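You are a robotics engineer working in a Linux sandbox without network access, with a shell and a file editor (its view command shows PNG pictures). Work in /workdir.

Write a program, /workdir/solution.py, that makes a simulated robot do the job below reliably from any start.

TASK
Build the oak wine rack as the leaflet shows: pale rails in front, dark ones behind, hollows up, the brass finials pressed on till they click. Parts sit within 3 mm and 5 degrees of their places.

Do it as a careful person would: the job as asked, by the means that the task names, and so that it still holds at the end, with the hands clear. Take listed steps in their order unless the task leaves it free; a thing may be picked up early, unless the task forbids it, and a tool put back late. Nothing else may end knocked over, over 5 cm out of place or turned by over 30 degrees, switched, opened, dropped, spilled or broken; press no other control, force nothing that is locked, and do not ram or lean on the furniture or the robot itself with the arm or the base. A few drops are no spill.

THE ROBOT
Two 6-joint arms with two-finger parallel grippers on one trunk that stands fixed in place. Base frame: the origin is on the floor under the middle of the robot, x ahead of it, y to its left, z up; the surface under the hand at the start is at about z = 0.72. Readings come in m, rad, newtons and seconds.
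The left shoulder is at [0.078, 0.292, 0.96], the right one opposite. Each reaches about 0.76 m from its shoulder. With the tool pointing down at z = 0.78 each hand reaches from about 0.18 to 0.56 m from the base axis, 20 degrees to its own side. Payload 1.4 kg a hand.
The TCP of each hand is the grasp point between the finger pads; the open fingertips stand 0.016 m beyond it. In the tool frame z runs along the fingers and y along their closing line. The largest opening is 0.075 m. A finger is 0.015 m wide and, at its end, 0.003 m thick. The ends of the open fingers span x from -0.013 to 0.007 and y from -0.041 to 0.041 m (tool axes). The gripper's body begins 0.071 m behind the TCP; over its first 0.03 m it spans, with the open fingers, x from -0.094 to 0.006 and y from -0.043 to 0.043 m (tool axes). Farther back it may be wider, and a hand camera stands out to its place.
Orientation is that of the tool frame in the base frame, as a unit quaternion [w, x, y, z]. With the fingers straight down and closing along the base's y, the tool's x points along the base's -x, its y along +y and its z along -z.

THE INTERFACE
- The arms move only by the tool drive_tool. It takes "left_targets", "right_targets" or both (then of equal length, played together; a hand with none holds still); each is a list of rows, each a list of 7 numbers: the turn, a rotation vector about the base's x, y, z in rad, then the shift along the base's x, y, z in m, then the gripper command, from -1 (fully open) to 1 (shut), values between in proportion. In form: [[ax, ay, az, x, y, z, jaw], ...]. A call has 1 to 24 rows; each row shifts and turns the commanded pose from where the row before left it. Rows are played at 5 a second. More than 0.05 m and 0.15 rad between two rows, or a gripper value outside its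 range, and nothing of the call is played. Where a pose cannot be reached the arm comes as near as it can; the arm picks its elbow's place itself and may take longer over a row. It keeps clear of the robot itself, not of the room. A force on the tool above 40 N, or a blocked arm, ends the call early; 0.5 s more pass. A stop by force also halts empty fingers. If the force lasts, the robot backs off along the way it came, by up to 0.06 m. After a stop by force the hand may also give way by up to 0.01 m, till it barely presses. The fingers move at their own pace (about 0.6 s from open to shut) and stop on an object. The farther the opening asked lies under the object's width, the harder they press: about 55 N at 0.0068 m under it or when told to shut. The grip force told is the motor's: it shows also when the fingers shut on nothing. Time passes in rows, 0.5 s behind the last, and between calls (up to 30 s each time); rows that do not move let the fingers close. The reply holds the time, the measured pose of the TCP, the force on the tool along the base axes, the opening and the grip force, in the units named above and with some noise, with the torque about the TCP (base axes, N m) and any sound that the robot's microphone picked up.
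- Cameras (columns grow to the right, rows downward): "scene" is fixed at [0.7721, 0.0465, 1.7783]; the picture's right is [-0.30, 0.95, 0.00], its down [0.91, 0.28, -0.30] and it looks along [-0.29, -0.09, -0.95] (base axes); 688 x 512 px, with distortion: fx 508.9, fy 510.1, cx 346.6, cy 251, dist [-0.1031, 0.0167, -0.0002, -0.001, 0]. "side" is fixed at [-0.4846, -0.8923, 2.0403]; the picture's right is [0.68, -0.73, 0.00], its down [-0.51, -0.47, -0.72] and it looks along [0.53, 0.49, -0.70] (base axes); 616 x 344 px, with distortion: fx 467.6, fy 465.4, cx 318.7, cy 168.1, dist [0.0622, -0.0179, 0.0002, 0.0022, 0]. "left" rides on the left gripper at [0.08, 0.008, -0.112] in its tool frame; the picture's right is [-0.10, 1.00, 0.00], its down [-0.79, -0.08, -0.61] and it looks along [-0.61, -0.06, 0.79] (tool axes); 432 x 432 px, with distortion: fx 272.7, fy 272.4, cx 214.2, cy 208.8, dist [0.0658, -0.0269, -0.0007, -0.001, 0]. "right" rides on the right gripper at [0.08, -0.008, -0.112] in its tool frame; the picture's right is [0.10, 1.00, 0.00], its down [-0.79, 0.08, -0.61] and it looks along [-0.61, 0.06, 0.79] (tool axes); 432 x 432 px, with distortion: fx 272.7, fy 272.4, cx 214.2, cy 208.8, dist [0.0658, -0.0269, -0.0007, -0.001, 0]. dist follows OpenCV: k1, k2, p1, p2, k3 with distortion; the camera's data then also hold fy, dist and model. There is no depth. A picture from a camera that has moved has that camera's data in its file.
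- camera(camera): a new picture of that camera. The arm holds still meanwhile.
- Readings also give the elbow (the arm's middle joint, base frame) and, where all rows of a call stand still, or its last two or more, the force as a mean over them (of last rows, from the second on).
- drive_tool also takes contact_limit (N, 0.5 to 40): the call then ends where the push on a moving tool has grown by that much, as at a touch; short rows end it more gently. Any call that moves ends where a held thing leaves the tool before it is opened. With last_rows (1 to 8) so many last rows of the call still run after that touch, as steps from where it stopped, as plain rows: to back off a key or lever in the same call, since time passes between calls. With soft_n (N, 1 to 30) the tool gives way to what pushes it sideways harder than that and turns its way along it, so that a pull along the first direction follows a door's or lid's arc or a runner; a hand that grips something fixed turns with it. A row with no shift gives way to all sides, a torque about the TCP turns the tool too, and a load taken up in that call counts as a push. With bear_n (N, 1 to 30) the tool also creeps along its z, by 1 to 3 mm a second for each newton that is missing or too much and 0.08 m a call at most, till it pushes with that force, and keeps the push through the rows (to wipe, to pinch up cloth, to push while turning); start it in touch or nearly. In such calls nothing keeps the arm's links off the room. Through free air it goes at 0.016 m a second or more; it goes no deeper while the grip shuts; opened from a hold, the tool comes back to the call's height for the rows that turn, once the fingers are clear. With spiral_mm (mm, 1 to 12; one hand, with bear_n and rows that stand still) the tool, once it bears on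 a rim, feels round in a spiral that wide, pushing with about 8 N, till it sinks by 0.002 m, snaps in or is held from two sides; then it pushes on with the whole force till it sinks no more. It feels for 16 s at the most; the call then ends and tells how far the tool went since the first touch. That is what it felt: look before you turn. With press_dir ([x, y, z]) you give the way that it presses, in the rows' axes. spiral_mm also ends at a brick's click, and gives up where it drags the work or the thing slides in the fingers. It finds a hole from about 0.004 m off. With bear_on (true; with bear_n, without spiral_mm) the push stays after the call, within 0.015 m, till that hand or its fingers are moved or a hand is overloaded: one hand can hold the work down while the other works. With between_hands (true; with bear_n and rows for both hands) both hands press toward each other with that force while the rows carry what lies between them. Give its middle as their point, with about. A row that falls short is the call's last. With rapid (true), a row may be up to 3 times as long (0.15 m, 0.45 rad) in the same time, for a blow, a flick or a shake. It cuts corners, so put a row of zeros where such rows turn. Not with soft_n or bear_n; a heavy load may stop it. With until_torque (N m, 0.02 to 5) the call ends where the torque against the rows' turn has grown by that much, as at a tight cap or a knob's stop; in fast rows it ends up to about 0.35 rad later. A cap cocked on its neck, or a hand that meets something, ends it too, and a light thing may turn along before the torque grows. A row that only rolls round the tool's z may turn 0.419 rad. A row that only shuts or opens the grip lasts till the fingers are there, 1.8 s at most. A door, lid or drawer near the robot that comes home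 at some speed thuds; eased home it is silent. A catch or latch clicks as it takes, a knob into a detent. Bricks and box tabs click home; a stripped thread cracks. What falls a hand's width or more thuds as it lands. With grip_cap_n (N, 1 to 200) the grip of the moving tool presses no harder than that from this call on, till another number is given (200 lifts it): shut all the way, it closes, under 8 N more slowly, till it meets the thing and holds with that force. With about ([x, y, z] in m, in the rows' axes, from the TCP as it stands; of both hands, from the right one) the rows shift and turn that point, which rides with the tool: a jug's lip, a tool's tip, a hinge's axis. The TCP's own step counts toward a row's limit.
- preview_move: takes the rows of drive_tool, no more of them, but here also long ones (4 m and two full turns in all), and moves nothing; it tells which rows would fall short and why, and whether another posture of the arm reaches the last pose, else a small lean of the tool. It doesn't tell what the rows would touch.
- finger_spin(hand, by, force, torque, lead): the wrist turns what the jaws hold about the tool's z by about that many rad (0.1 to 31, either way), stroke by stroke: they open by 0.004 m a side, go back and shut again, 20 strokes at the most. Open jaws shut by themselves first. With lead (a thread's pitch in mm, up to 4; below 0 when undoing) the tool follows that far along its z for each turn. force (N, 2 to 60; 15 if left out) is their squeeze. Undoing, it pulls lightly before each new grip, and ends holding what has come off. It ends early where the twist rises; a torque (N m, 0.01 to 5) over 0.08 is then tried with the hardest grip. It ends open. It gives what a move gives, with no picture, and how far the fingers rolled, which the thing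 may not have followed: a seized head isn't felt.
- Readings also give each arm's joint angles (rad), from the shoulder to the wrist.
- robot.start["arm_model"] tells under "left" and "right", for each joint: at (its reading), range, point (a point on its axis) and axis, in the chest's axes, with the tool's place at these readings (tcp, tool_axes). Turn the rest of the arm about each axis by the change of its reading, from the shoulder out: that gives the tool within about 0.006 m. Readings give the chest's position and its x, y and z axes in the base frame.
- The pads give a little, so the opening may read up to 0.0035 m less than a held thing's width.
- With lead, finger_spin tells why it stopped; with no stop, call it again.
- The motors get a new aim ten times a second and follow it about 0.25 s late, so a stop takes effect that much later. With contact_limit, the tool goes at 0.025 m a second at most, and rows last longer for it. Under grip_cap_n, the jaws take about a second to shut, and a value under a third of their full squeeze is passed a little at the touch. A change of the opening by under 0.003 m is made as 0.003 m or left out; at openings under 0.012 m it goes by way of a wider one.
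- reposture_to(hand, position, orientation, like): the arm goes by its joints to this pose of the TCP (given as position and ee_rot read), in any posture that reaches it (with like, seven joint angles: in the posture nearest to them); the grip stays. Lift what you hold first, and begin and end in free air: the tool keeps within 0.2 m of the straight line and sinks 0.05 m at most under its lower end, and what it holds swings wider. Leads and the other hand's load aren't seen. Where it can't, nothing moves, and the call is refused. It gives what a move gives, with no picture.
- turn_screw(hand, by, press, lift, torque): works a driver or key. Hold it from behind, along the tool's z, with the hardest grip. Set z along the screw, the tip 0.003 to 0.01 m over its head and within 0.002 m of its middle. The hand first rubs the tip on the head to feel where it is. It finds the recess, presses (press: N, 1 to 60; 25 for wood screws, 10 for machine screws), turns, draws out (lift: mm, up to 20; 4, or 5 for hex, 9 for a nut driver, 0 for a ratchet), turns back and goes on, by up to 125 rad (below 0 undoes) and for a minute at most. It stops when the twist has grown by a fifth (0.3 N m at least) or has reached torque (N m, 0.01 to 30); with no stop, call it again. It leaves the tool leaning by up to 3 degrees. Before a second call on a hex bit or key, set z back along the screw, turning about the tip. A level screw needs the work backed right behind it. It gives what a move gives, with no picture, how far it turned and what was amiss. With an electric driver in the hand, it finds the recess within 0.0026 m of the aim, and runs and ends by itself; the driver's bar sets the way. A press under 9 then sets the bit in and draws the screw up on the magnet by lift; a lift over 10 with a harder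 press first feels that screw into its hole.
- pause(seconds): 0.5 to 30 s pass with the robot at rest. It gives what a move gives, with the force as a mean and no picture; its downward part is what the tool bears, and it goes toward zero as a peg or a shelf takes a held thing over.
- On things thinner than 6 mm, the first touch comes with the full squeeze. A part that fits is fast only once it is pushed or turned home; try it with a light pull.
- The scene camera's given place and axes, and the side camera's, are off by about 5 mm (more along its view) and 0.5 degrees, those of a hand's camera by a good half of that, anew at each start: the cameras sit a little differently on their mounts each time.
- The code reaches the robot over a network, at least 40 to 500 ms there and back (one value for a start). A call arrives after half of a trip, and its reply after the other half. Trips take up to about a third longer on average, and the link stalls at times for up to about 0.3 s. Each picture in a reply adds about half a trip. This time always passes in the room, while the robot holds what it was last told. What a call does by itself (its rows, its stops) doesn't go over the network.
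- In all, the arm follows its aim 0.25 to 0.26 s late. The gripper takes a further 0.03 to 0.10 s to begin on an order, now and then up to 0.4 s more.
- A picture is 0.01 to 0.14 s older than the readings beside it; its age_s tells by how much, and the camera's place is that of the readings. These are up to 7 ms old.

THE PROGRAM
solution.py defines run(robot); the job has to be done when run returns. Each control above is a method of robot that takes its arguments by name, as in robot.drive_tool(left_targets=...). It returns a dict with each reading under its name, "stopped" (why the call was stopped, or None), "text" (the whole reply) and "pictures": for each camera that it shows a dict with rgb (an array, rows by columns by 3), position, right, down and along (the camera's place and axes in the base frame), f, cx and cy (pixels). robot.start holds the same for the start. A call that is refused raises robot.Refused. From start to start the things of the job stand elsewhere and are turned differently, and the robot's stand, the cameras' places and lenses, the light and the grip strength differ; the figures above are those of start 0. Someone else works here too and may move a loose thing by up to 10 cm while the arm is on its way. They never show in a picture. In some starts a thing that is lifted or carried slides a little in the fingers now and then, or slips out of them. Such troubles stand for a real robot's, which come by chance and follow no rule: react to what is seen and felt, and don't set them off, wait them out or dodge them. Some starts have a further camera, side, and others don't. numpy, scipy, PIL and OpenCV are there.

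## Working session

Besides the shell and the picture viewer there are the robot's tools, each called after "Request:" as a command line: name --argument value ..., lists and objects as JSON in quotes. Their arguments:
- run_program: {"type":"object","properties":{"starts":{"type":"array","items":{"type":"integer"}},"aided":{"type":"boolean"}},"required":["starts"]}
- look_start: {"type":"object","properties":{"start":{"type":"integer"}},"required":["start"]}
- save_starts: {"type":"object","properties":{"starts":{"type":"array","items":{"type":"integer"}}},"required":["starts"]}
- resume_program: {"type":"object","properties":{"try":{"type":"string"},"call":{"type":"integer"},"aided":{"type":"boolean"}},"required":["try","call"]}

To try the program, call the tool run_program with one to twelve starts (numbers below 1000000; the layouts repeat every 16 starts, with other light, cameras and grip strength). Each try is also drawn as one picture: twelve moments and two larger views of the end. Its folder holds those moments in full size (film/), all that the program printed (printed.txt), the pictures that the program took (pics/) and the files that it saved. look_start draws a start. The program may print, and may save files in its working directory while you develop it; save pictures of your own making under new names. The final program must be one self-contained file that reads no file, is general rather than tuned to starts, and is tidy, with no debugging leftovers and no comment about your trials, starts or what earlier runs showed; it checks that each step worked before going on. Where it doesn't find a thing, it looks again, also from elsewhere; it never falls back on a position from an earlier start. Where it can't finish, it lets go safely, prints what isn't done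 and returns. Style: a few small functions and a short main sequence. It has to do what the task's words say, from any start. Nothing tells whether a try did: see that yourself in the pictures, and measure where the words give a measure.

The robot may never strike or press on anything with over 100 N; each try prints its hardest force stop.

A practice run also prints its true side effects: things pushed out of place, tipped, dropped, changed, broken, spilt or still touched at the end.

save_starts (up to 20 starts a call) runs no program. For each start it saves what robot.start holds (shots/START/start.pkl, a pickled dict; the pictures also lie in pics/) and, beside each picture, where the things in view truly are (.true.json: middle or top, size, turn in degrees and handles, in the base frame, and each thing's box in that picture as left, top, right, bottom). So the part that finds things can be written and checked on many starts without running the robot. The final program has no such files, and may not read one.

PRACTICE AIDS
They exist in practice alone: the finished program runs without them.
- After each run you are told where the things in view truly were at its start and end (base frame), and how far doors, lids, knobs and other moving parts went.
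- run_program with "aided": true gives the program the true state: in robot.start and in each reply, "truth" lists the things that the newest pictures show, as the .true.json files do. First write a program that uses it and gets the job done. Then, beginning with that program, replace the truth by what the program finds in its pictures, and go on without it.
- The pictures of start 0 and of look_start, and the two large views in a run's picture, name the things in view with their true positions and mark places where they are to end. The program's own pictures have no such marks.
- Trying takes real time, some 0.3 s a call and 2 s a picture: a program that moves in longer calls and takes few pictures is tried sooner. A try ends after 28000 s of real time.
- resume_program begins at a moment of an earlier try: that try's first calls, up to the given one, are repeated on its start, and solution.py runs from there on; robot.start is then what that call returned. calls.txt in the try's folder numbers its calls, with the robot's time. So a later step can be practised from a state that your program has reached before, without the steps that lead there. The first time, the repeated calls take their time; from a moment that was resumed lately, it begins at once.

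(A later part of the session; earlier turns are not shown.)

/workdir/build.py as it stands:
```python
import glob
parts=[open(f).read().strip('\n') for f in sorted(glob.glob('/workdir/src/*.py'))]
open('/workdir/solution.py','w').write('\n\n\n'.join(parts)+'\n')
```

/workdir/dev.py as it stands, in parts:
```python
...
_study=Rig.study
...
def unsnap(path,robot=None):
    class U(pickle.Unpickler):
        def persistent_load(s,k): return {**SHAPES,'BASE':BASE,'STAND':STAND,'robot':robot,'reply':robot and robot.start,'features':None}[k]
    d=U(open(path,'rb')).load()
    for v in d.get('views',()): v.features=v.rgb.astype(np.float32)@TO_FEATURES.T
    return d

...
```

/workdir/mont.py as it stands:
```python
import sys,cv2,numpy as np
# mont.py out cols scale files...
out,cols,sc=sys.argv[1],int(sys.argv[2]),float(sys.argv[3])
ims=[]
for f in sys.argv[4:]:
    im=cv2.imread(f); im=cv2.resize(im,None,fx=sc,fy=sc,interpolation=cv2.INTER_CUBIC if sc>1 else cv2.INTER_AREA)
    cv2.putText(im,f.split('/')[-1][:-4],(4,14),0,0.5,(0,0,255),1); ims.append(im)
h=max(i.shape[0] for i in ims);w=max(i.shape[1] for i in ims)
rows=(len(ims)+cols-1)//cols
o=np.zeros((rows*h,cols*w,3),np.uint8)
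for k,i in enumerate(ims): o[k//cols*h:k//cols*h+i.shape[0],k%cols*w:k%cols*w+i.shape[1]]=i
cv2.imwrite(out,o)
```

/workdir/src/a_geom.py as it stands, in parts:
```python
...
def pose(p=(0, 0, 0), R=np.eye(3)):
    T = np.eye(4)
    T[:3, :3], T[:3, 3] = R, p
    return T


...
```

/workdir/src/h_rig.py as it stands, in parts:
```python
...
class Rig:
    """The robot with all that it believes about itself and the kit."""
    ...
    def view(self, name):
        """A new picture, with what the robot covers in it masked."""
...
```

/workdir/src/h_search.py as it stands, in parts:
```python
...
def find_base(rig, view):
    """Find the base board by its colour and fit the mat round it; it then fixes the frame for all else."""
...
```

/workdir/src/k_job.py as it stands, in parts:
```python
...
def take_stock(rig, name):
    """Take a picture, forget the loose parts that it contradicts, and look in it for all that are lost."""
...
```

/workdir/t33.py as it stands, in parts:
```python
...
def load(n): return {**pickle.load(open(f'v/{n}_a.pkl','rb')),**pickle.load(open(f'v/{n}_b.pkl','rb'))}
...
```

```bash
cd /workdir && pkill -f dry.py; cat v/dry_a.txt | tail -4 | cut -c1-300; (timeout 500 python3 dry.py vd 13 | cut -c1-250) & cat > t37.py <<'E'
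import os;os.environ['OMP_NUM_THREADS']='1'
import pickle,dev
from dev import *
B=pickle.load(open('v/oth_a.pkl','rb'));lib.AGREED=0
for (r,n),b in list(B.items())[::25]:
    d=unsnap('%s/s/%03d.pkl'%(r,n));rig=d['rig'];w=d['watched'];E=dev._study(rig,d['views'],w)
    print(n,np.abs(w[0].pose-b['pose']).max(),end='; ')
r=type('R',(),{})();r.start=pickle.load(open('shots/5/start.pkl','rb'));rig=Rig(r)
r.camera=lambda camera:{'pictures':r.start['pictures']}
print(find_base(rig,rig.view('scene')),rig.base.pose[:3,3]);lib.take_stock(rig,'scene');print(len(rig.parts))
E
cd v && cp ../t37.py . && sed -i "s#'v/oth#'/workdir/v/oth#; s#'%s/s/#'/workdir/%s/s/#; s#'shots#'/workdir/shots#" t37.py && PYTHONPATH=/workdir python3 t37.py; wait
```

```text
17 finial [1] 2 G r p[9 0 3] z[-0.9  0.  -0.4] y[-0. -1. -0.] c0.38 s0 P c0.18 s0 J3 -0.25 2 cams2 press r give [  0  -7  -5 -13  -7   0] z[ 0.8 -0.6 -0.2] WEAK 3 5s
== 13 [0.52 0.06 0.74]
0 dark rail [0, 1] 2 G l p[90  0  9] z[-0.8  0.  -0.6] y[-0. -1. -0.] c0.32 s0 3 2 G r p[ 0 -4  4] z[-0.5  0.6 -0.6] y[-0.  -0.7 -0.7] c0.82 s0 2 P c0.72 s30 J3 -0.28 2 cams2 11s
6 dark rail [0, 1] 2 2 G l p[90  0  9] z[-0.8  0.  -0.6] y[-0. -1. -0.] c0.32 s0 3 2 G r p[ 0 -4  4] z[-0.5  0.6 -0.6] y[-0.  -0.7 -0.7] c0.16 s0 3 P c0.06 s0 J3 -0.31 2 cams2 7s
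== 13 [0.52 0.06 0.74]
0 dark rail [0, 1] 2 G l p[90  0  9] z[-0.8  0.  -0.6] y[-0. -1. -0.] c0.32 s0 3 2 G r p[ 0 -4  4] z[-0.5  0.6 -0.6] y[-0.  -0.7 -0.7] c0.82 s0 2 P c0.72 s30 J3 -0.28 2 cams2 11s
6 dark rail [0, 1] 3 G l p[90  0  9] z[-0.8  0.  -0.6] y[-0. -1. -0.] c0.32 s0 4 3 G r p[ 0 -4  4] z[-0.5  0.6 -0.6] y[-0.  -0.7 -0.7] c0.16 s0 2 P c0.06 s0 J3 -0.31 3 cams2 8s
12 dark rail [0, 1] 2 G r p[90  0  9] z[-0.7  0.  -0.7] y[-0. -1. -0.] c0.35 s0 4 G l p[ 0 -4  4] z[ 0.3  0.7 -0.7] y[-0.  -0.7 -0.7] c0.31 s0 2 P c0.21 s0 J3 -0.04 4 cams2 8sTraceback (most recent call last):
  File "/workdir/v/t37.py", line 2, in <module>
    import pickle,dev
  File "/workdir/dev.py", line 2, in <module>
    import lib
  File "/workdir/lib.py", line 2, in <module>
    for _f in sorted(glob.glob('/workdir/src/*.py')): exec(compile(open(_f).read(),_f,'exec'))
                                                      ~~~~^^^^^^^^^^^^^^^^^^^^^^^^^^^^^^^^^^^^
  File "/workdir/src/a_geom.py", line 12, in <module>
    import cv2
ModuleNotFoundError: No module named 'cv2'
```

```bash
cd /workdir/v && PYTHONPATH=/workdir:$PYTHONPATH python3 t37.py; cd /workdir; python3 build.py; python3 -c "import solution"
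```

```text
11 0.0; 40 0.0; 68 0.0; 97 0.0; 125 0.0; 154 0.0; 34 0.0; 62 0.0; 89 0.0; 118 0.0; 147 0.0; True [ 0.48 -0.14  0.74]
19
```

Request:
run_program --starts '[19,21,22,24,25,26,28,31]'

```text
start 19: the program ran to its end; ended at 1511 s after 977 calls; force stops 0; side effects: none; picture: runs/022_start19/film.png
truly, at the start (base frame, m): pale neck rail middle [0.5, 0.04, 0.75], turned 0.0 degrees; dark bottle rail middle [0.5, -0.32, 0.75], turned 0.0 degrees; turned post middle [0.6, 0.212, 0.793], turned -90.0 degrees; turned post middle [0.538, 0.212, 0.793], turned -90.0 degrees; turned post middle [0.476, 0.212, 0.793], turned -90.0 degrees; turned post middle [0.414, 0.212, 0.793], turned -90.0 degrees; pale neck rail middle [0.5, 0.096, 0.75], turned 0.0 degrees; dark bottle rail middle [0.5, -0.376, 0.75], turned 0.0 degrees; turned post middle [0.6, -0.492, 0.793], turned -90.0 degrees; turned post middle [0.538, -0.492, 0.793], turned -90.0 degrees; turned post middle [0.476, -0.492, 0.793], turned -90.0 degrees; turned post middle [0.414, -0.492, 0.793], turned -90.0 degrees; pale neck rail middle [0.5, 0.152, 0.75], turned 0.0 degrees; dark bottle rail middle [0.5, -0.432, 0.75], turned 0.0 degrees; side tie middle [0.357, -0.03, 0.751], turned 0.0 degrees; side tie middle [0.357, -0.25, 0.751], turned 0.0 degrees
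truly, at the end (base frame, m): pale neck rail middle [0.44, -0.14, 0.766], turned -90.0 degrees; dark bottle rail middle [0.601, -0.14, 0.95], turned 90.0 degrees; turned post middle [0.44, -0.03, 0.925], turned -119.0 degrees; turned post middle [0.601, -0.031, 0.925], turned -105.0 degrees; turned post middle [0.44, -0.03, 0.833], turned -119.0 degrees; turned post middle [0.6, -0.03, 0.833], turned -104.0 degrees; pale neck rail middle [0.439, -0.14, 0.95], turned -90.0 degrees; dark bottle rail middle [0.6, -0.14, 0.858], turned 90.0 degrees; turned post middle [0.44, -0.25, 0.925], turned -95.0 degrees; turned post middle [0.44, -0.25, 0.833], turned -61.0 degrees; turned post middle [0.601, -0.25, 0.925], turned -59.0 degrees; turned post middle [0.6, -0.25, 0.833], turned -60.0 degrees; pale neck rail middle [0.44, -0.14, 0.858], turned -90.0 degrees; dark bottle rail middle [0.6, -0.14, 0.766], turned 90.0 degrees; side tie middle [0.52, -0.031, 0.966], turned 90.0 degrees; side tie middle [0.52, -0.25, 0.966], turned -90.0 degrees
post, tier 2: the post does not go over its pegs
finial, tier 3: stopped in row 18 (right hand): the held thing left the tool; the commanded pose is now the measured one
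The rack is built.

start 21: the program ran to its end; ended at 2043 s after 926 calls; force stops 0; side effects: none; picture: runs/022_start21/film.png
truly, at the start (base frame, m): pale neck rail middle [0.45, 0.04, 0.75], turned 0.0 degrees; dark bottle rail middle [0.45, -0.32, 0.75], turned 0.0 degrees; turned post middle [0.55, 0.212, 0.793], turned -90.0 degrees; turned post middle [0.488, 0.212, 0.793], turned -90.0 degrees; turned post middle [0.426, 0.212, 0.793], turned -90.0 degrees; turned post middle [0.364, 0.212, 0.793], turned -90.0 degrees; pale neck rail middle [0.45, 0.096, 0.75], turned 0.0 degrees; dark bottle rail middle [0.45, -0.376, 0.75], turned 0.0 degrees; turned post middle [0.55, -0.492, 0.793], turned -90.0 degrees; turned post middle [0.488, -0.492, 0.793], turned -90.0 degrees; turned post middle [0.426, -0.492, 0.793], turned -90.0 degrees; turned post middle [0.364, -0.492, 0.793], turned -90.0 degrees; pale neck rail middle [0.45, 0.152, 0.75], turned 0.0 degrees; dark bottle rail middle [0.45, -0.432, 0.75], turned 0.0 degrees; side tie middle [0.307, -0.03, 0.751], turned 0.0 degrees; side tie middle [0.307, -0.25, 0.751], turned 0.0 degrees
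truly, at the end (base frame, m): pale neck rail middle [0.45, 0.04, 0.75], turned 0.0 degrees; dark bottle rail middle [0.55, -0.14, 0.766], turned -90.0 degrees; turned post middle [0.55, -0.03, 0.925], turned -105.0 degrees; turned post middle [0.629, 0.125, 0.773], turned -109.0 degrees; turned post middle [0.39, -0.03, 0.833], turned -120.0 degrees; turned post middle [0.55, -0.03, 0.833], turned -105.0 degrees; pale neck rail middle [0.39, -0.14, 0.766], turned -90.0 degrees; dark bottle rail middle [0.55, -0.14, 0.858], turned 90.0 degrees; turned post middle [0.389, -0.03, 0.925], turned -12.0 degrees; turned post middle [0.55, -0.25, 0.925], turned -60.0 degrees; turned post middle [0.55, -0.25, 0.833], turned -59.0 degrees; turned post middle [0.39, -0.25, 0.833], turned -44.0 degrees; pale neck rail middle [0.39, -0.14, 0.858], turned -90.0 degrees; dark bottle rail middle [0.45, -0.432, 0.75], turned 0.0 degrees; side tie middle [0.307, -0.03, 0.751], turned 0.0 degrees; side tie middle [0.307, -0.25, 0.751], turned 0.0 degrees
post, tier 2: stopped in row 9 (right hand): the held thing left the tool; the commanded pose is now the measured one
post, tier 2: no post can be picked up
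post, tier 2: no post can be picked up
post, tier 2: no post can be picked up
post, tier 2: no post can be picked up
post, tier 2: no post can be picked up
post, tier 2: no post can be picked up
post, tier 2: no post can be picked up
post, tier 2: no post can be picked up
post, tier 2: no post can be picked up
post, tier 2: no post can be picked up
Not done: post (tier 2), dark rail (tier 3), pale rail (tier 3), tie (tier 3), tie (tier 3), finial (tier 3), finial (tier 3), finial (tier 3), finial (tier 3)

start 22: the program ran to its end; ended at 1524 s after 819 calls; force stops 0; side effects: none; picture: runs/022_start22/film.png
truly, at the start (base frame, m): pale neck rail middle [0.5, 0.19, 0.75], turned 0.0 degrees; dark bottle rail middle [0.5, -0.17, 0.75], turned 0.0 degrees; turned post middle [0.6, 0.362, 0.793], turned -90.0 degrees; turned post middle [0.538, 0.362, 0.793], turned -90.0 degrees; turned post middle [0.476, 0.362, 0.793], turned -90.0 degrees; turned post middle [0.414, 0.362, 0.793], turned -90.0 degrees; pale neck rail middle [0.5, 0.246, 0.75], turned 0.0 degrees; dark bottle rail middle [0.5, -0.226, 0.75], turned 0.0 degrees; turned post middle [0.6, -0.342, 0.793], turned -90.0 degrees; turned post middle [0.538, -0.342, 0.793], turned -90.0 degrees; turned post middle [0.476, -0.342, 0.793], turned -90.0 degrees; turned post middle [0.414, -0.342, 0.793], turned -90.0 degrees; pale neck rail middle [0.5, 0.302, 0.75], turned 0.0 degrees; dark bottle rail middle [0.5, -0.282, 0.75], turned 0.0 degrees; side tie middle [0.357, 0.12, 0.751], turned 0.0 degrees; side tie middle [0.357, -0.1, 0.751], turned 0.0 degrees
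truly, at the end (base frame, m): pale neck rail middle [0.44, 0.01, 0.766], turned -90.0 degrees; dark bottle rail middle [0.6, 0.01, 0.766], turned -90.0 degrees; turned post middle [0.441, 0.12, 0.925], turned -135.0 degrees; turned post middle [0.6, 0.119, 0.925], turned -120.0 degrees; turned post middle [0.44, 0.12, 0.833], turned -135.0 degrees; turned post middle [0.6, 0.12, 0.833], turned -121.0 degrees; pale neck rail middle [0.44, 0.01, 0.858], turned -90.0 degrees; dark bottle rail middle [0.6, 0.009, 0.95], turned 90.0 degrees; turned post middle [0.44, -0.1, 0.925], turned -46.0 degrees; turned post middle [0.6, -0.1, 0.925], turned -61.0 degrees; turned post middle [0.44, -0.1, 0.833], turned -45.0 degrees; turned post middle [0.6, -0.1, 0.833], turned -60.0 degrees; pale neck rail middle [0.44, 0.01, 0.95], turned -90.0 degrees; dark bottle rail middle [0.601, 0.01, 0.858], turned 90.0 degrees; side tie middle [0.52, 0.12, 0.966], turned 90.0 degrees; side tie middle [0.52, -0.1, 0.966], turned -90.0 degrees
dark rail, tier 2: stopped in row 5 (right hand): the held thing left the tool; the commanded pose is now the measured one
The rack is built.

start 24: the program ran to its end; ended at 1680 s after 829 calls; force stops 0; side effects: none; picture: runs/022_start24/film.png
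truly, at the start (base frame, m): pale neck rail middle [0.5, 0.09, 0.75], turned 0.0 degrees; dark bottle rail middle [0.5, -0.27, 0.75], turned 0.0 degrees; turned post middle [0.6, 0.262, 0.793], turned -90.0 degrees; turned post middle [0.538, 0.262, 0.793], turned -90.0 degrees; turned post middle [0.476, 0.262, 0.793], turned -90.0 degrees; turned post middle [0.414, 0.262, 0.793], turned -90.0 degrees; pale neck rail middle [0.5, 0.146, 0.75], turned 0.0 degrees; dark bottle rail middle [0.5, -0.326, 0.75], turned 0.0 degrees; turned post middle [0.6, -0.442, 0.793], turned -90.0 degrees; turned post middle [0.538, -0.442, 0.793], turned -90.0 degrees; turned post middle [0.476, -0.442, 0.793], turned -90.0 degrees; turned post middle [0.414, -0.442, 0.793], turned -90.0 degrees; pale neck rail middle [0.5, 0.202, 0.75], turned 0.0 degrees; dark bottle rail middle [0.5, -0.382, 0.75], turned 0.0 degrees; side tie middle [0.357, 0.02, 0.751], turned 0.0 degrees; side tie middle [0.357, -0.2, 0.751], turned 0.0 degrees
truly, at the end (base frame, m): pale neck rail middle [0.439, -0.09, 0.766], turned -90.0 degrees; dark bottle rail middle [0.601, -0.09, 0.858], turned 90.0 degrees; turned post middle [0.441, 0.02, 0.925], turned -120.0 degrees; turned post middle [0.44, 0.02, 0.833], turned -122.0 degrees; turned post middle [0.6, 0.02, 0.925], turned -120.0 degrees; turned post middle [0.601, 0.02, 0.833], turned -124.0 degrees; pale neck rail middle [0.441, -0.09, 0.858], turned -90.0 degrees; dark bottle rail middle [0.6, -0.09, 0.95], turned 90.0 degrees; turned post middle [0.44, -0.2, 0.833], turned -59.0 degrees; turned post middle [0.441, -0.2, 0.925], turned -60.0 degrees; turned post middle [0.6, -0.2, 0.833], turned -60.0 degrees; turned post middle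 [0.6, -0.2, 0.925], turned -59.0 degrees; pale neck rail middle [0.44, -0.09, 0.95], turned -90.0 degrees; dark bottle rail middle [0.6, -0.09, 0.766], turned 90.0 degrees; side tie middle [0.52, 0.02, 0.966], turned 90.0 degrees; side tie middle [0.52, -0.2, 0.966], turned -90.0 degrees
finial, tier 3: the finial is not seen where it should be
The rack is built.

start 25: the program ran to its end; ended at 1639 s after 844 calls; force stops 0; side effects: none; picture: runs/022_start25/film.png
truly, at the start (base frame, m): pale neck rail middle [0.45, 0.14, 0.75], turned 0.0 degrees; dark bottle rail middle [0.45, -0.22, 0.75], turned 0.0 degrees; turned post middle [0.55, 0.312, 0.793], turned -90.0 degrees; turned post middle [0.488, 0.312, 0.793], turned -90.0 degrees; turned post middle [0.426, 0.312, 0.793], turned -90.0 degrees; turned post middle [0.364, 0.312, 0.793], turned -90.0 degrees; pale neck rail middle [0.45, 0.196, 0.75], turned 0.0 degrees; dark bottle rail middle [0.45, -0.276, 0.75], turned 0.0 degrees; turned post middle [0.55, -0.392, 0.793], turned -90.0 degrees; turned post middle [0.488, -0.392, 0.793], turned -90.0 degrees; turned post middle [0.426, -0.392, 0.793], turned -90.0 degrees; turned post middle [0.364, -0.392, 0.793], turned -90.0 degrees; pale neck rail middle [0.45, 0.252, 0.75], turned 0.0 degrees; dark bottle rail middle [0.45, -0.332, 0.75], turned 0.0 degrees; side tie middle [0.307, 0.07, 0.751], turned 0.0 degrees; side tie middle [0.307, -0.15, 0.751], turned 0.0 degrees
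truly, at the end (base frame, m): pale neck rail middle [0.39, -0.04, 0.95], turned -90.0 degrees; dark bottle rail middle [0.55, -0.04, 0.766], turned 90.0 degrees; turned post middle [0.39, 0.07, 0.833], turned -121.0 degrees; turned post middle [0.39, 0.07, 0.925], turned -120.0 degrees; turned post middle [0.55, 0.07, 0.833], turned -120.0 degrees; turned post middle [0.55, 0.07, 0.925], turned -120.0 degrees; pale neck rail middle [0.39, -0.04, 0.858], turned -90.0 degrees; dark bottle rail middle [0.55, -0.04, 0.858], turned 90.0 degrees; turned post middle [0.39, -0.15, 0.925], turned -58.0 degrees; turned post middle [0.55, -0.15, 0.925], turned -59.0 degrees; turned post middle [0.39, -0.15, 0.833], turned -43.0 degrees; turned post middle [0.55, -0.15, 0.833], turned -59.0 degrees; pale neck rail middle [0.39, -0.04, 0.766], turned -90.0 degrees; dark bottle rail middle [0.55, -0.04, 0.95], turned 90.0 degrees; side tie middle [0.47, 0.07, 0.966], turned 90.0 degrees; side tie middle [0.47, -0.15, 0.966], turned -90.0 degrees
The rack is built.

start 26: the program ran to its end; ended at 1694 s after 848 calls; force stops 0; side effects: none; picture: runs/022_start26/film.png
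truly, at the start (base frame, m): pale neck rail middle [0.45, 0.09, 0.75], turned 0.0 degrees; dark bottle rail middle [0.45, -0.27, 0.75], turned 0.0 degrees; turned post middle [0.55, 0.262, 0.793], turned -90.0 degrees; turned post middle [0.488, 0.262, 0.793], turned -90.0 degrees; turned post middle [0.426, 0.262, 0.793], turned -90.0 degrees; turned post middle [0.364, 0.262, 0.793], turned -90.0 degrees; pale neck rail middle [0.45, 0.146, 0.75], turned 0.0 degrees; dark bottle rail middle [0.45, -0.326, 0.75], turned 0.0 degrees; turned post middle [0.55, -0.442, 0.793], turned -90.0 degrees; turned post middle [0.488, -0.442, 0.793], turned -90.0 degrees; turned post middle [0.426, -0.442, 0.793], turned -90.0 degrees; turned post middle [0.364, -0.442, 0.793], turned -90.0 degrees; pale neck rail middle [0.45, 0.202, 0.75], turned 0.0 degrees; dark bottle rail middle [0.45, -0.382, 0.75], turned 0.0 degrees; side tie middle [0.307, 0.02, 0.751], turned 0.0 degrees; side tie middle [0.307, -0.2, 0.751], turned 0.0 degrees
truly, at the end (base frame, m): pale neck rail middle [0.39, -0.091, 0.766], turned -90.0 degrees; dark bottle rail middle [0.55, -0.091, 0.766], turned 90.0 degrees; turned post middle [0.389, 0.02, 0.925], turned -120.0 degrees; turned post middle [0.55, 0.019, 0.925], turned -119.0 degrees; turned post middle [0.55, 0.02, 0.833], turned -120.0 degrees; turned post middle [0.39, 0.02, 0.833], turned -104.0 degrees; pale neck rail middle [0.389, -0.09, 0.95], turned 90.0 degrees; dark bottle rail middle [0.55, -0.09, 0.95], turned 90.0 degrees; turned post middle [0.55, -0.2, 0.833], turned -59.0 degrees; turned post middle [0.39, -0.2, 0.833], turned -59.0 degrees; turned post middle [0.55, -0.2, 0.925], turned -60.0 degrees; turned post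 middle [0.39, -0.2, 0.925], turned -56.0 degrees; pale neck rail middle [0.39, -0.09, 0.858], turned -90.0 degrees; dark bottle rail middle [0.55, -0.09, 0.858], turned 90.0 degrees; side tie middle [0.47, 0.02, 0.966], turned 90.0 degrees; side tie middle [0.47, -0.201, 0.966], turned -90.0 degrees
The rack is built.

start 28: the program ran to its end; ended at 1381 s after 827 calls; force stops 0; side effects: none; picture: runs/022_start28/film.png
truly, at the start (base frame, m): pale neck rail middle [0.45, 0.24, 0.75], turned 0.0 degrees; dark bottle rail middle [0.45, -0.12, 0.75], turned 0.0 degrees; turned post middle [0.55, 0.412, 0.793], turned -90.0 degrees; turned post middle [0.488, 0.412, 0.793], turned -90.0 degrees; turned post middle [0.426, 0.412, 0.793], turned -90.0 degrees; turned post middle [0.364, 0.412, 0.793], turned -90.0 degrees; pale neck rail middle [0.45, 0.296, 0.75], turned 0.0 degrees; dark bottle rail middle [0.45, -0.176, 0.75], turned 0.0 degrees; turned post middle [0.55, -0.292, 0.793], turned -90.0 degrees; turned post middle [0.488, -0.292, 0.793], turned -90.0 degrees; turned post middle [0.426, -0.292, 0.793], turned -90.0 degrees; turned post middle [0.364, -0.292, 0.793], turned -90.0 degrees; pale neck rail middle [0.45, 0.352, 0.75], turned 0.0 degrees; dark bottle rail middle [0.45, -0.232, 0.75], turned 0.0 degrees; side tie middle [0.307, 0.17, 0.751], turned 0.0 degrees; side tie middle [0.307, -0.05, 0.751], turned 0.0 degrees
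truly, at the end (base frame, m): pale neck rail middle [0.39, 0.06, 0.766], turned -90.0 degrees; dark bottle rail middle [0.55, 0.06, 0.858], turned -90.0 degrees; turned post middle [0.39, 0.17, 0.925], turned -120.0 degrees; turned post middle [0.551, 0.17, 0.925], turned -120.0 degrees; turned post middle [0.55, 0.17, 0.833], turned -120.0 degrees; turned post middle [0.39, 0.17, 0.833], turned -136.0 degrees; pale neck rail middle [0.39, 0.06, 0.858], turned -90.0 degrees; dark bottle rail middle [0.55, 0.06, 0.766], turned -90.0 degrees; turned post middle [0.39, -0.05, 0.925], turned -45.0 degrees; turned post middle [0.551, -0.05, 0.925], turned -60.0 degrees; turned post middle [0.55, -0.05, 0.833], turned -61.0 degrees; turned post middle [0.39, -0.05, 0.833], turned -76.0 degrees; pale neck rail middle [0.39, 0.059, 0.95], turned -90.0 degrees; dark bottle rail middle [0.551, 0.06, 0.95], turned 90.0 degrees; side tie middle [0.47, 0.169, 0.966], turned 90.0 degrees; side tie middle [0.47, -0.05, 0.966], turned -90.0 degrees
dark rail, tier 2: right hand out of reach, approached as far as the arm can
The rack is built.

start 31: the program ran to its end; ended at 1885 s after 963 calls; force stops 0; side effects: wine rack post0 on the floor; picture: runs/022_start31/film.png
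truly, at the start (base frame, m): pale neck rail middle [0.45, 0.14, 0.75], turned 0.0 degrees; dark bottle rail middle [0.45, -0.22, 0.75], turned 0.0 degrees; turned post middle [0.55, 0.312, 0.793], turned -90.0 degrees; turned post middle [0.488, 0.312, 0.793], turned -90.0 degrees; turned post middle [0.426, 0.312, 0.793], turned -90.0 degrees; turned post middle [0.364, 0.312, 0.793], turned -90.0 degrees; pale neck rail middle [0.45, 0.196, 0.75], turned 0.0 degrees; dark bottle rail middle [0.45, -0.276, 0.75], turned 0.0 degrees; turned post middle [0.55, -0.392, 0.793], turned -90.0 degrees; turned post middle [0.488, -0.392, 0.793], turned -90.0 degrees; turned post middle [0.426, -0.392, 0.793], turned -90.0 degrees; turned post middle [0.364, -0.392, 0.793], turned -90.0 degrees; pale neck rail middle [0.45, 0.252, 0.75], turned 0.0 degrees; dark bottle rail middle [0.45, -0.332, 0.75], turned 0.0 degrees; side tie middle [0.307, 0.07, 0.751], turned 0.0 degrees; side tie middle [0.307, -0.15, 0.751], turned 0.0 degrees
truly, at the end (base frame, m): pale neck rail middle [0.39, -0.041, 0.766], turned -90.0 degrees; dark bottle rail middle [0.55, -0.04, 0.766], turned 90.0 degrees; turned post middle [0.501, 0.613, 0.012], turned -21.0 degrees; turned post middle [0.39, 0.07, 0.833], turned -120.0 degrees; turned post middle [0.55, 0.07, 0.833], turned -119.0 degrees; turned post middle [0.55, 0.069, 0.925], turned -133.0 degrees; pale neck rail middle [0.389, -0.04, 0.858], turned -90.0 degrees; dark bottle rail middle [0.55, -0.04, 0.858], turned 90.0 degrees; turned post middle [0.39, 0.07, 0.925], turned -30.0 degrees; turned post middle [0.549, -0.15, 0.925], turned -60.0 degrees; turned post middle [0.39, -0.15, 0.833], turned -45.0 degrees; turned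 post middle [0.55, -0.15, 0.833], turned -61.0 degrees; pale neck rail middle [0.606, 0.244, 0.732], turned -90.0 degrees; dark bottle rail middle [0.45, -0.332, 0.75], turned 0.0 degrees; side tie middle [0.307, 0.07, 0.751], turned 0.0 degrees; side tie middle [0.307, -0.15, 0.751], turned 0.0 degrees
pale rail, tier 2: stopped in row 11 (left hand): the held thing left the tool; the commanded pose is now the measured one
post, tier 2: the post is not seen where it should be
post, tier 2: no post can be picked up
post, tier 2: no post can be picked up
post, tier 2: no post can be picked up
post, tier 2: no post can be picked up
post, tier 2: no post can be picked up
post, tier 2: no post can be picked up
post, tier 2: no post can be picked up
post, tier 2: no post can be picked up
post, tier 2: no post can be picked up
post, tier 2: no post can be picked up
Not done: post (tier 2), dark rail (tier 3), pale rail (tier 3), tie (tier 3), tie (tier 3), finial (tier 3), finial (tier 3), finial (tier 3), finial (tier 3)
```

View /workdir/runs/022_start21/film.png

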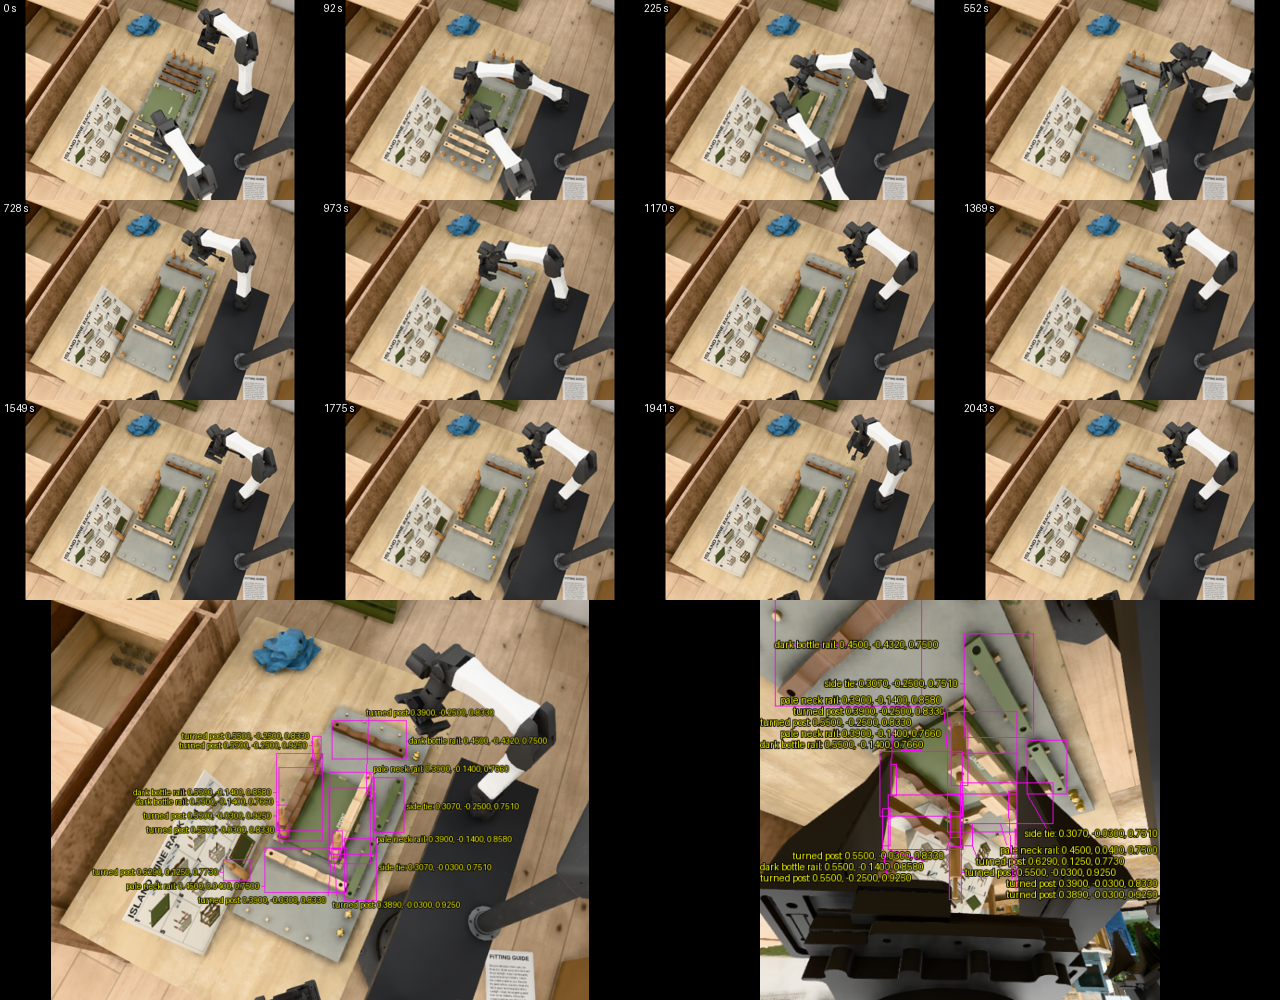

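```bash
cd /workdir; for s in 19 21 22 24 28 31; do echo == $s; grep -n 'left the tool\|thud\|out of reach' runs/022_start$s/calls.txt | cut -c1-260; done; head -c 1200 runs/022_start21/calls.txt; ls runs/022_start21
```

```text
== 19
== 21
== 22
== 24
== 28
== 31
1 1.0 s reposture_to
2 2.0 s reposture_to
3 5.6 s drive_tool
4 9.4 s drive_tool
5 9.7 s camera
6 10.5 s camera
7 21.2 s camera
8 26.8 s drive_tool
9 27.1 s camera
10 31.8 s drive_tool
11 32.1 s camera
12 38.1 s drive_tool
13 38.4 s camera
14 40.0 s camera
15 43.9 s drive_tool
16 47.4 s drive_tool
17 47.6 s camera
18 52.6 s drive_tool
19 52.9 s camera
20 57.5 s drive_tool
21 57.8 s camera
22 61.3 s camera
23 65.2 s drive_tool
24 65.4 s camera
25 67.6 s drive_tool
26 67.9 s camera
27 69.8 s drive_tool
28 71.2 s drive_tool
29 72.5 s drive_tool
30 73.9 s drive_tool
31 75.0 s drive_tool
32 76.6 s drive_tool
33 78.7 s drive_tool
34 79.0 s camera
35 85.3 s drive_tool
36 86.4 s drive_tool
37 92.1 s drive_tool
38 92.3 s camera
39 92.7 s camera
40 93.1 s camera
41 95.7 s drive_tool
42 95.9 s camera
43 96.3 s camera
44 98.2 s drive_tool
45 98.5 s camera
46 99.0 s camera
47 100.8 s drive_tool
48 102.2 s drive_tool
49 105.3 s drive_tool
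50 105.6 s camera
51 106.0 s camera
52 107.9 s drive_tool
53 110.0 s drive_tool
54 110.3 s camera
55 110.7 s camera
56 112.6 s camera
57 119.6 s drive_tool
58 124.3 s drive_tool
59 127.1 s drive_tool
60 127.3 s camera
61 129.6 s drive_tool
62 129.8 s camera
63 1calls.txt
film
film.png
pics
printed.txt
solution.py
```

```bash
cd /workdir && python3 mont.py v/a.jpg 2 1.3 $(ls runs/022_start21/pics/*scene.png | tail -1) $(ls runs/022_start31/pics/*scene.png | tail -1); ls runs/022_start31/pics/*scene.png | tr '\n' ' ' | sed 's#runs/022_start31/pics/##g'
```

```text
000_scene.png 006_scene.png 007_scene.png 028_scene.png 049_scene.png 080_scene.png 098_scene.png 115_scene.png 153_scene.png 198_scene.png 241_scene.png 285_scene.png 327_scene.png 343_scene.png 361_scene.png 362_scene.png 399_scene.png 418_scene.png 462_scene.png 496_scene.png 504_scene.png 543_scene.png 580_scene.png 586_scene.png 625_scene.png 629_scene.png 668_scene.png 672_scene.png 711_scene.png 715_scene.png 754_scene.png 759_scene.png 798_scene.png 802_scene.png 841_scene.png 846_scene.png 884_scene.png 888_scene.png 926_scene.png 930_scene.png 969_scene.png 974_scene.png 
```

View /workdir/v/a.jpg

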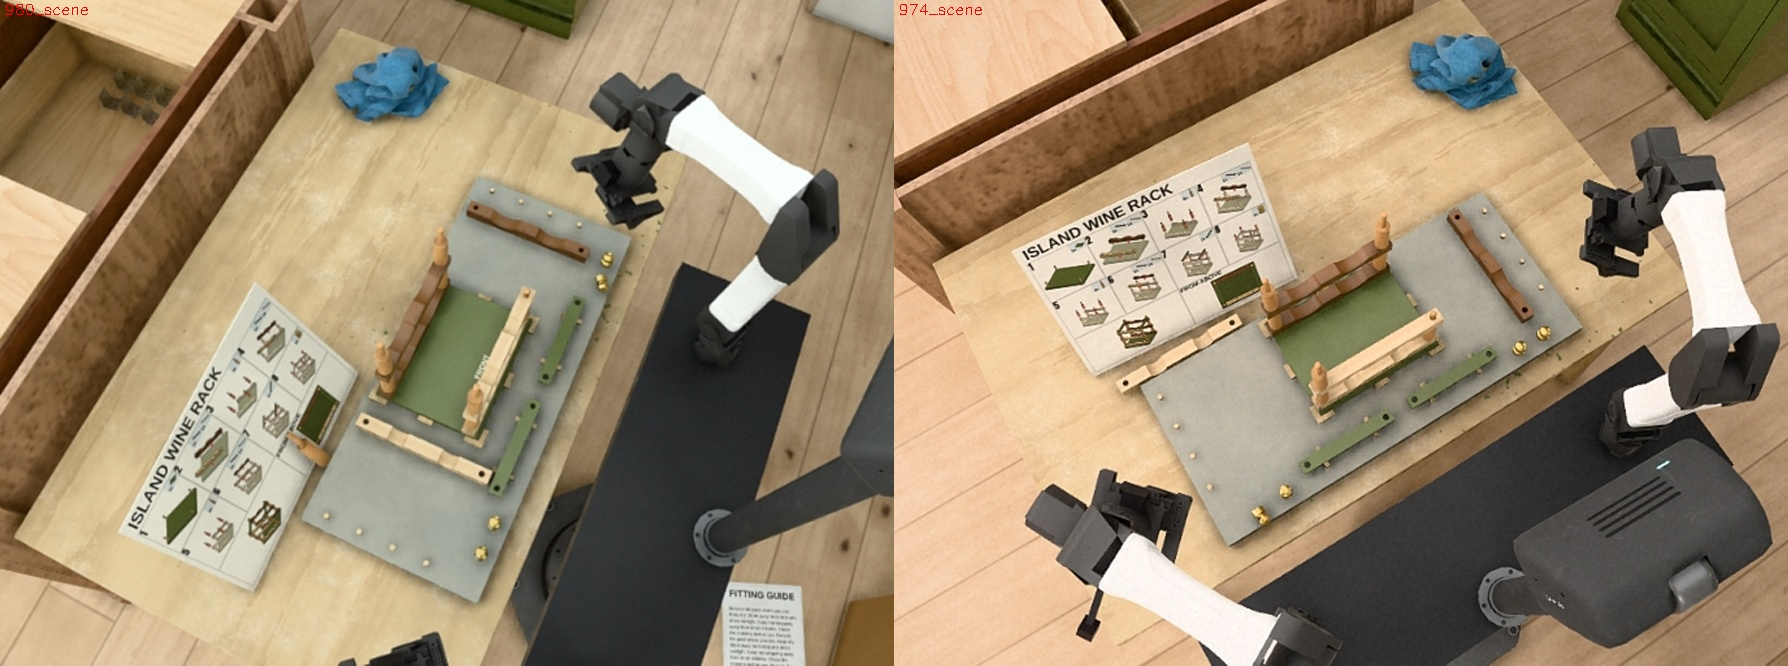

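```bash
cd /workdir && for s in 19 21 22 24 28 31; do echo "== $s: $(grep reposture runs/022_start$s/calls.txt | sed -n 3,8p | cut -d' ' -f1-2 | tr '\n' ';')"; done; ls runs/022_start21/pics/*.png | sed 's#.*/##' | awk -F_ '$1>330 && $1<640' | tr '\n' ' '; cat runs/022_start21/pics/$(ls runs/022_start21/pics | grep json | sed -n 60p)
```

```text
== 19: 566 835.3;568 837.8;928 1417.4;929 1418.2;930 1418.9;
== 21: 328 606.2;329 607.2;330 608.1;489 912.5;490 913.4;540 1035.4;
== 22: 258 494.3;259 495.3;260 496.2;
== 24: 681 1363.4;746 1497.5;747 1498.6;
== 28: 247 419.2;248 420.0;251 422.8;252 423.6;
== 31: 320 573.1;321 574.0;322 574.9;460 822.0;461 822.9;538 967.5;
333_left.png 334_right.png 335_scene.png 337_left.png 338_right.png 340_left.png 341_right.png 345_left.png 346_right.png 349_left.png 350_right.png 351_scene.png 356_right.png 358_right.png 363_right.png 371_scene.png 373_left.png 376_right.png 379_left.png 381_left.png 385_right.png 388_left.png 391_right.png 394_left.png 397_right.png 400_right.png 403_left.png 406_right.png 408_right.png 410_right.png 412_right.png 414_right.png 416_right.png 419_right.png 420_scene.png 423_left.png 425_left.png 430_left.png 433_left.png 434_right.png 436_left.png 437_right.png 446_left.png 447_right.png 449_left.png 450_right.png 454_left.png 455_right.png 458_left.png 459_right.png 460_scene.png 464_right.png 466_right.png 473_right.png 477_right.png 478_left.png 481_right.png 482_left.png 484_right.png 485_left.png 488_right.png 489_left.png 492_right.png 493_left.png 494_scene.png 499_right.png 501_right.png 508_right.png 513_right.png 514_left.png 516_right.png 517_left.png 522_right.png 523_left.png 526_right.png 527_left.png 530_right.png 531_left.png 532_scene.png 537_scene.png 539_left.png 542_right.png 545_left.png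 547_left.png 550_right.png 553_left.png 557_right.png 560_left.png 563_right.png 565_right.png 568_left.png 571_right.png 573_right.png 575_right.png 577_right.png 579_right.png 582_right.png 584_right.png 585_scene.png 589_scene.png 591_left.png 594_right.png 597_left.png 599_left.png 602_right.png 605_left.png 609_right.png 612_left.png 615_right.png 617_right.png 620_left.png 623_right.png 625_right.png 627_right.png 629_right.png 631_right.png 634_right.png 636_right.png 637_scene.png {"position": [0.3214, -0.4384, 1.0206], "right": [-0.03, 0.9724, -0.2313], "down": [0.7267, 0.1802, 0.6628], "along": [0.6863, -0.1482, -0.7121], "f": 272.7, "cx": 214.2, "cy": 208.8, "fy": 272.4, "dist": [0.0658, -0.0269, -0.0007, -0.001, 0], "model": "radial", "age_s": 0.014}
```

```bash
cd /workdir && sed -n 316,336p runs/022_start21/calls.txt | tr '\n' ';'; ls -t runs/022_start21/pics/*.png | sed 's#.*/##' | sort | awk -F_ '$1>300 && $1<372' | tr '\n' ' '; python3 - <<'E'
import re,glob,os
for s,c in((21,328),(22,258),(31,320),(19,928),(28,247)):
    calls=[l.split() for l in open(f'runs/022_start{s}/calls.txt')]
    cams=[int(l[0]) for l in calls if l[3]=='camera']
    pics=sorted(p for p in glob.glob(f'runs/022_start{s}/pics/*.png') if not os.path.basename(p).startswith('000'))
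    k=sum(x<c for x in cams);print('\n',s,len(cams),len(pics),[(cams[i],os.path.basename(pics[i])) for i in range(k-4,k+3)])
E
```

```text
316 586.1 s drive_tool;317 591.8 s drive_tool;318 592.8 s drive_tool;319 593.0 s camera;320 595.1 s drive_tool;321 595.4 s camera;322 597.3 s drive_tool;323 598.5 s drive_tool;324 600.0 s drive_tool;325 602.2 s drive_tool;326 602.4 s camera;327 605.2 s drive_tool;328 606.2 s reposture_to;329 607.2 s reposture_to;330 608.1 s reposture_to;331 615.5 s drive_tool;332 616.5 s drive_tool;333 616.7 s camera;334 621.5 s drive_tool;335 621.7 s camera;336 626.0 s drive_tool;301_right.png 302_left.png 307_right.png 308_left.png 311_right.png 312_left.png 315_right.png 316_left.png 317_scene.png 320_left.png 322_left.png 327_left.png 333_left.png 334_right.png 335_scene.png 337_left.png 338_right.png 340_left.png 341_right.png 345_left.png 346_right.png 349_left.png 350_right.png 351_scene.png 356_right.png 358_right.png 363_right.png 371_scene.png 
 21 371 371 [(314, '351_scene.png'), (319, '356_right.png'), (321, '358_right.png'), (326, '363_right.png'), (333, '371_scene.png'), (335, '373_left.png'), (338, '376_right.png')]

 22 335 335 [(246, '282_left.png'), (247, '283_scene.png'), (251, '287_right.png'), (253, '289_right.png'), (262, '299_scene.png'), (263, '300_scene.png'), (265, '302_right.png')]

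 31 418 418 [(307, '332_left.png'), (311, '333_right.png'), (313, '337_left.png'), (318, '338_right.png'), (324, '341_left.png'), (325, '342_right.png'), (327, '343_scene.png')]

 19 378 378 [(915, '935_right.png'), (919, '936_left.png'), (921, '941_right.png'), (926, '942_left.png'), (933, '945_right.png'), (934, '946_left.png'), (936, '949_right.png')]

 28 337 337 [(239, '272_right.png'), (242, '275_left.png'), (243, '276_right.png'), (244, '277_scene.png'), (254, '288_scene.png'), (255, '289_scene.png'), (258, '292_left.png')]
```

```bash
cd /workdir && python3 mont.py v/a.jpg 3 0.9 runs/022_start21/pics/{351_scene,363_right,371_scene}.png runs/022_start22/pics/{283_scene,289_right,299_scene}.png runs/022_start31/pics/{343_scene,361_scene,362_scene}.png; sed -n 250,262p runs/022_start22/calls.txt | tr '\n' ';'; echo; sed -n 305,327p runs/022_start31/calls.txt | tr '\n' ';';  ls runs/022_start31/pics/*.png | sed 's#.*/##' | awk -F_ '$1>325 && $1<365' | tr '\n' ' '
```

```text
250 484.1 s drive_tool;251 484.4 s camera;252 486.8 s drive_tool;253 487.0 s camera;254 489.0 s drive_tool;255 490.3 s drive_tool;256 491.9 s drive_tool;257 493.4 s drive_tool;258 494.3 s reposture_to;259 495.3 s reposture_to;260 496.2 s reposture_to;261 500.6 s drive_tool;262 500.8 s camera;
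305 545.6 s camera;306 545.9 s camera;307 547.5 s camera;308 552.0 s drive_tool;309 557.7 s drive_tool;310 559.2 s drive_tool;311 559.4 s camera;312 561.7 s drive_tool;313 561.9 s camera;314 563.7 s drive_tool;315 564.8 s drive_tool;316 566.3 s drive_tool;317 568.3 s drive_tool;318 568.5 s camera;319 572.2 s drive_tool;320 573.1 s reposture_to;321 574.0 s reposture_to;322 574.9 s reposture_to;323 578.6 s drive_tool;324 578.8 s camera;325 582.0 s camera;326 588.2 s drive_tool;327 588.4 s camera;326_right.png 327_scene.png 329_left.png 330_right.png 332_left.png 333_right.png 337_left.png 338_right.png 341_left.png 342_right.png 343_scene.png 347_left.png 349_left.png 354_left.png 361_scene.png 362_scene.png 364_left.png 
```

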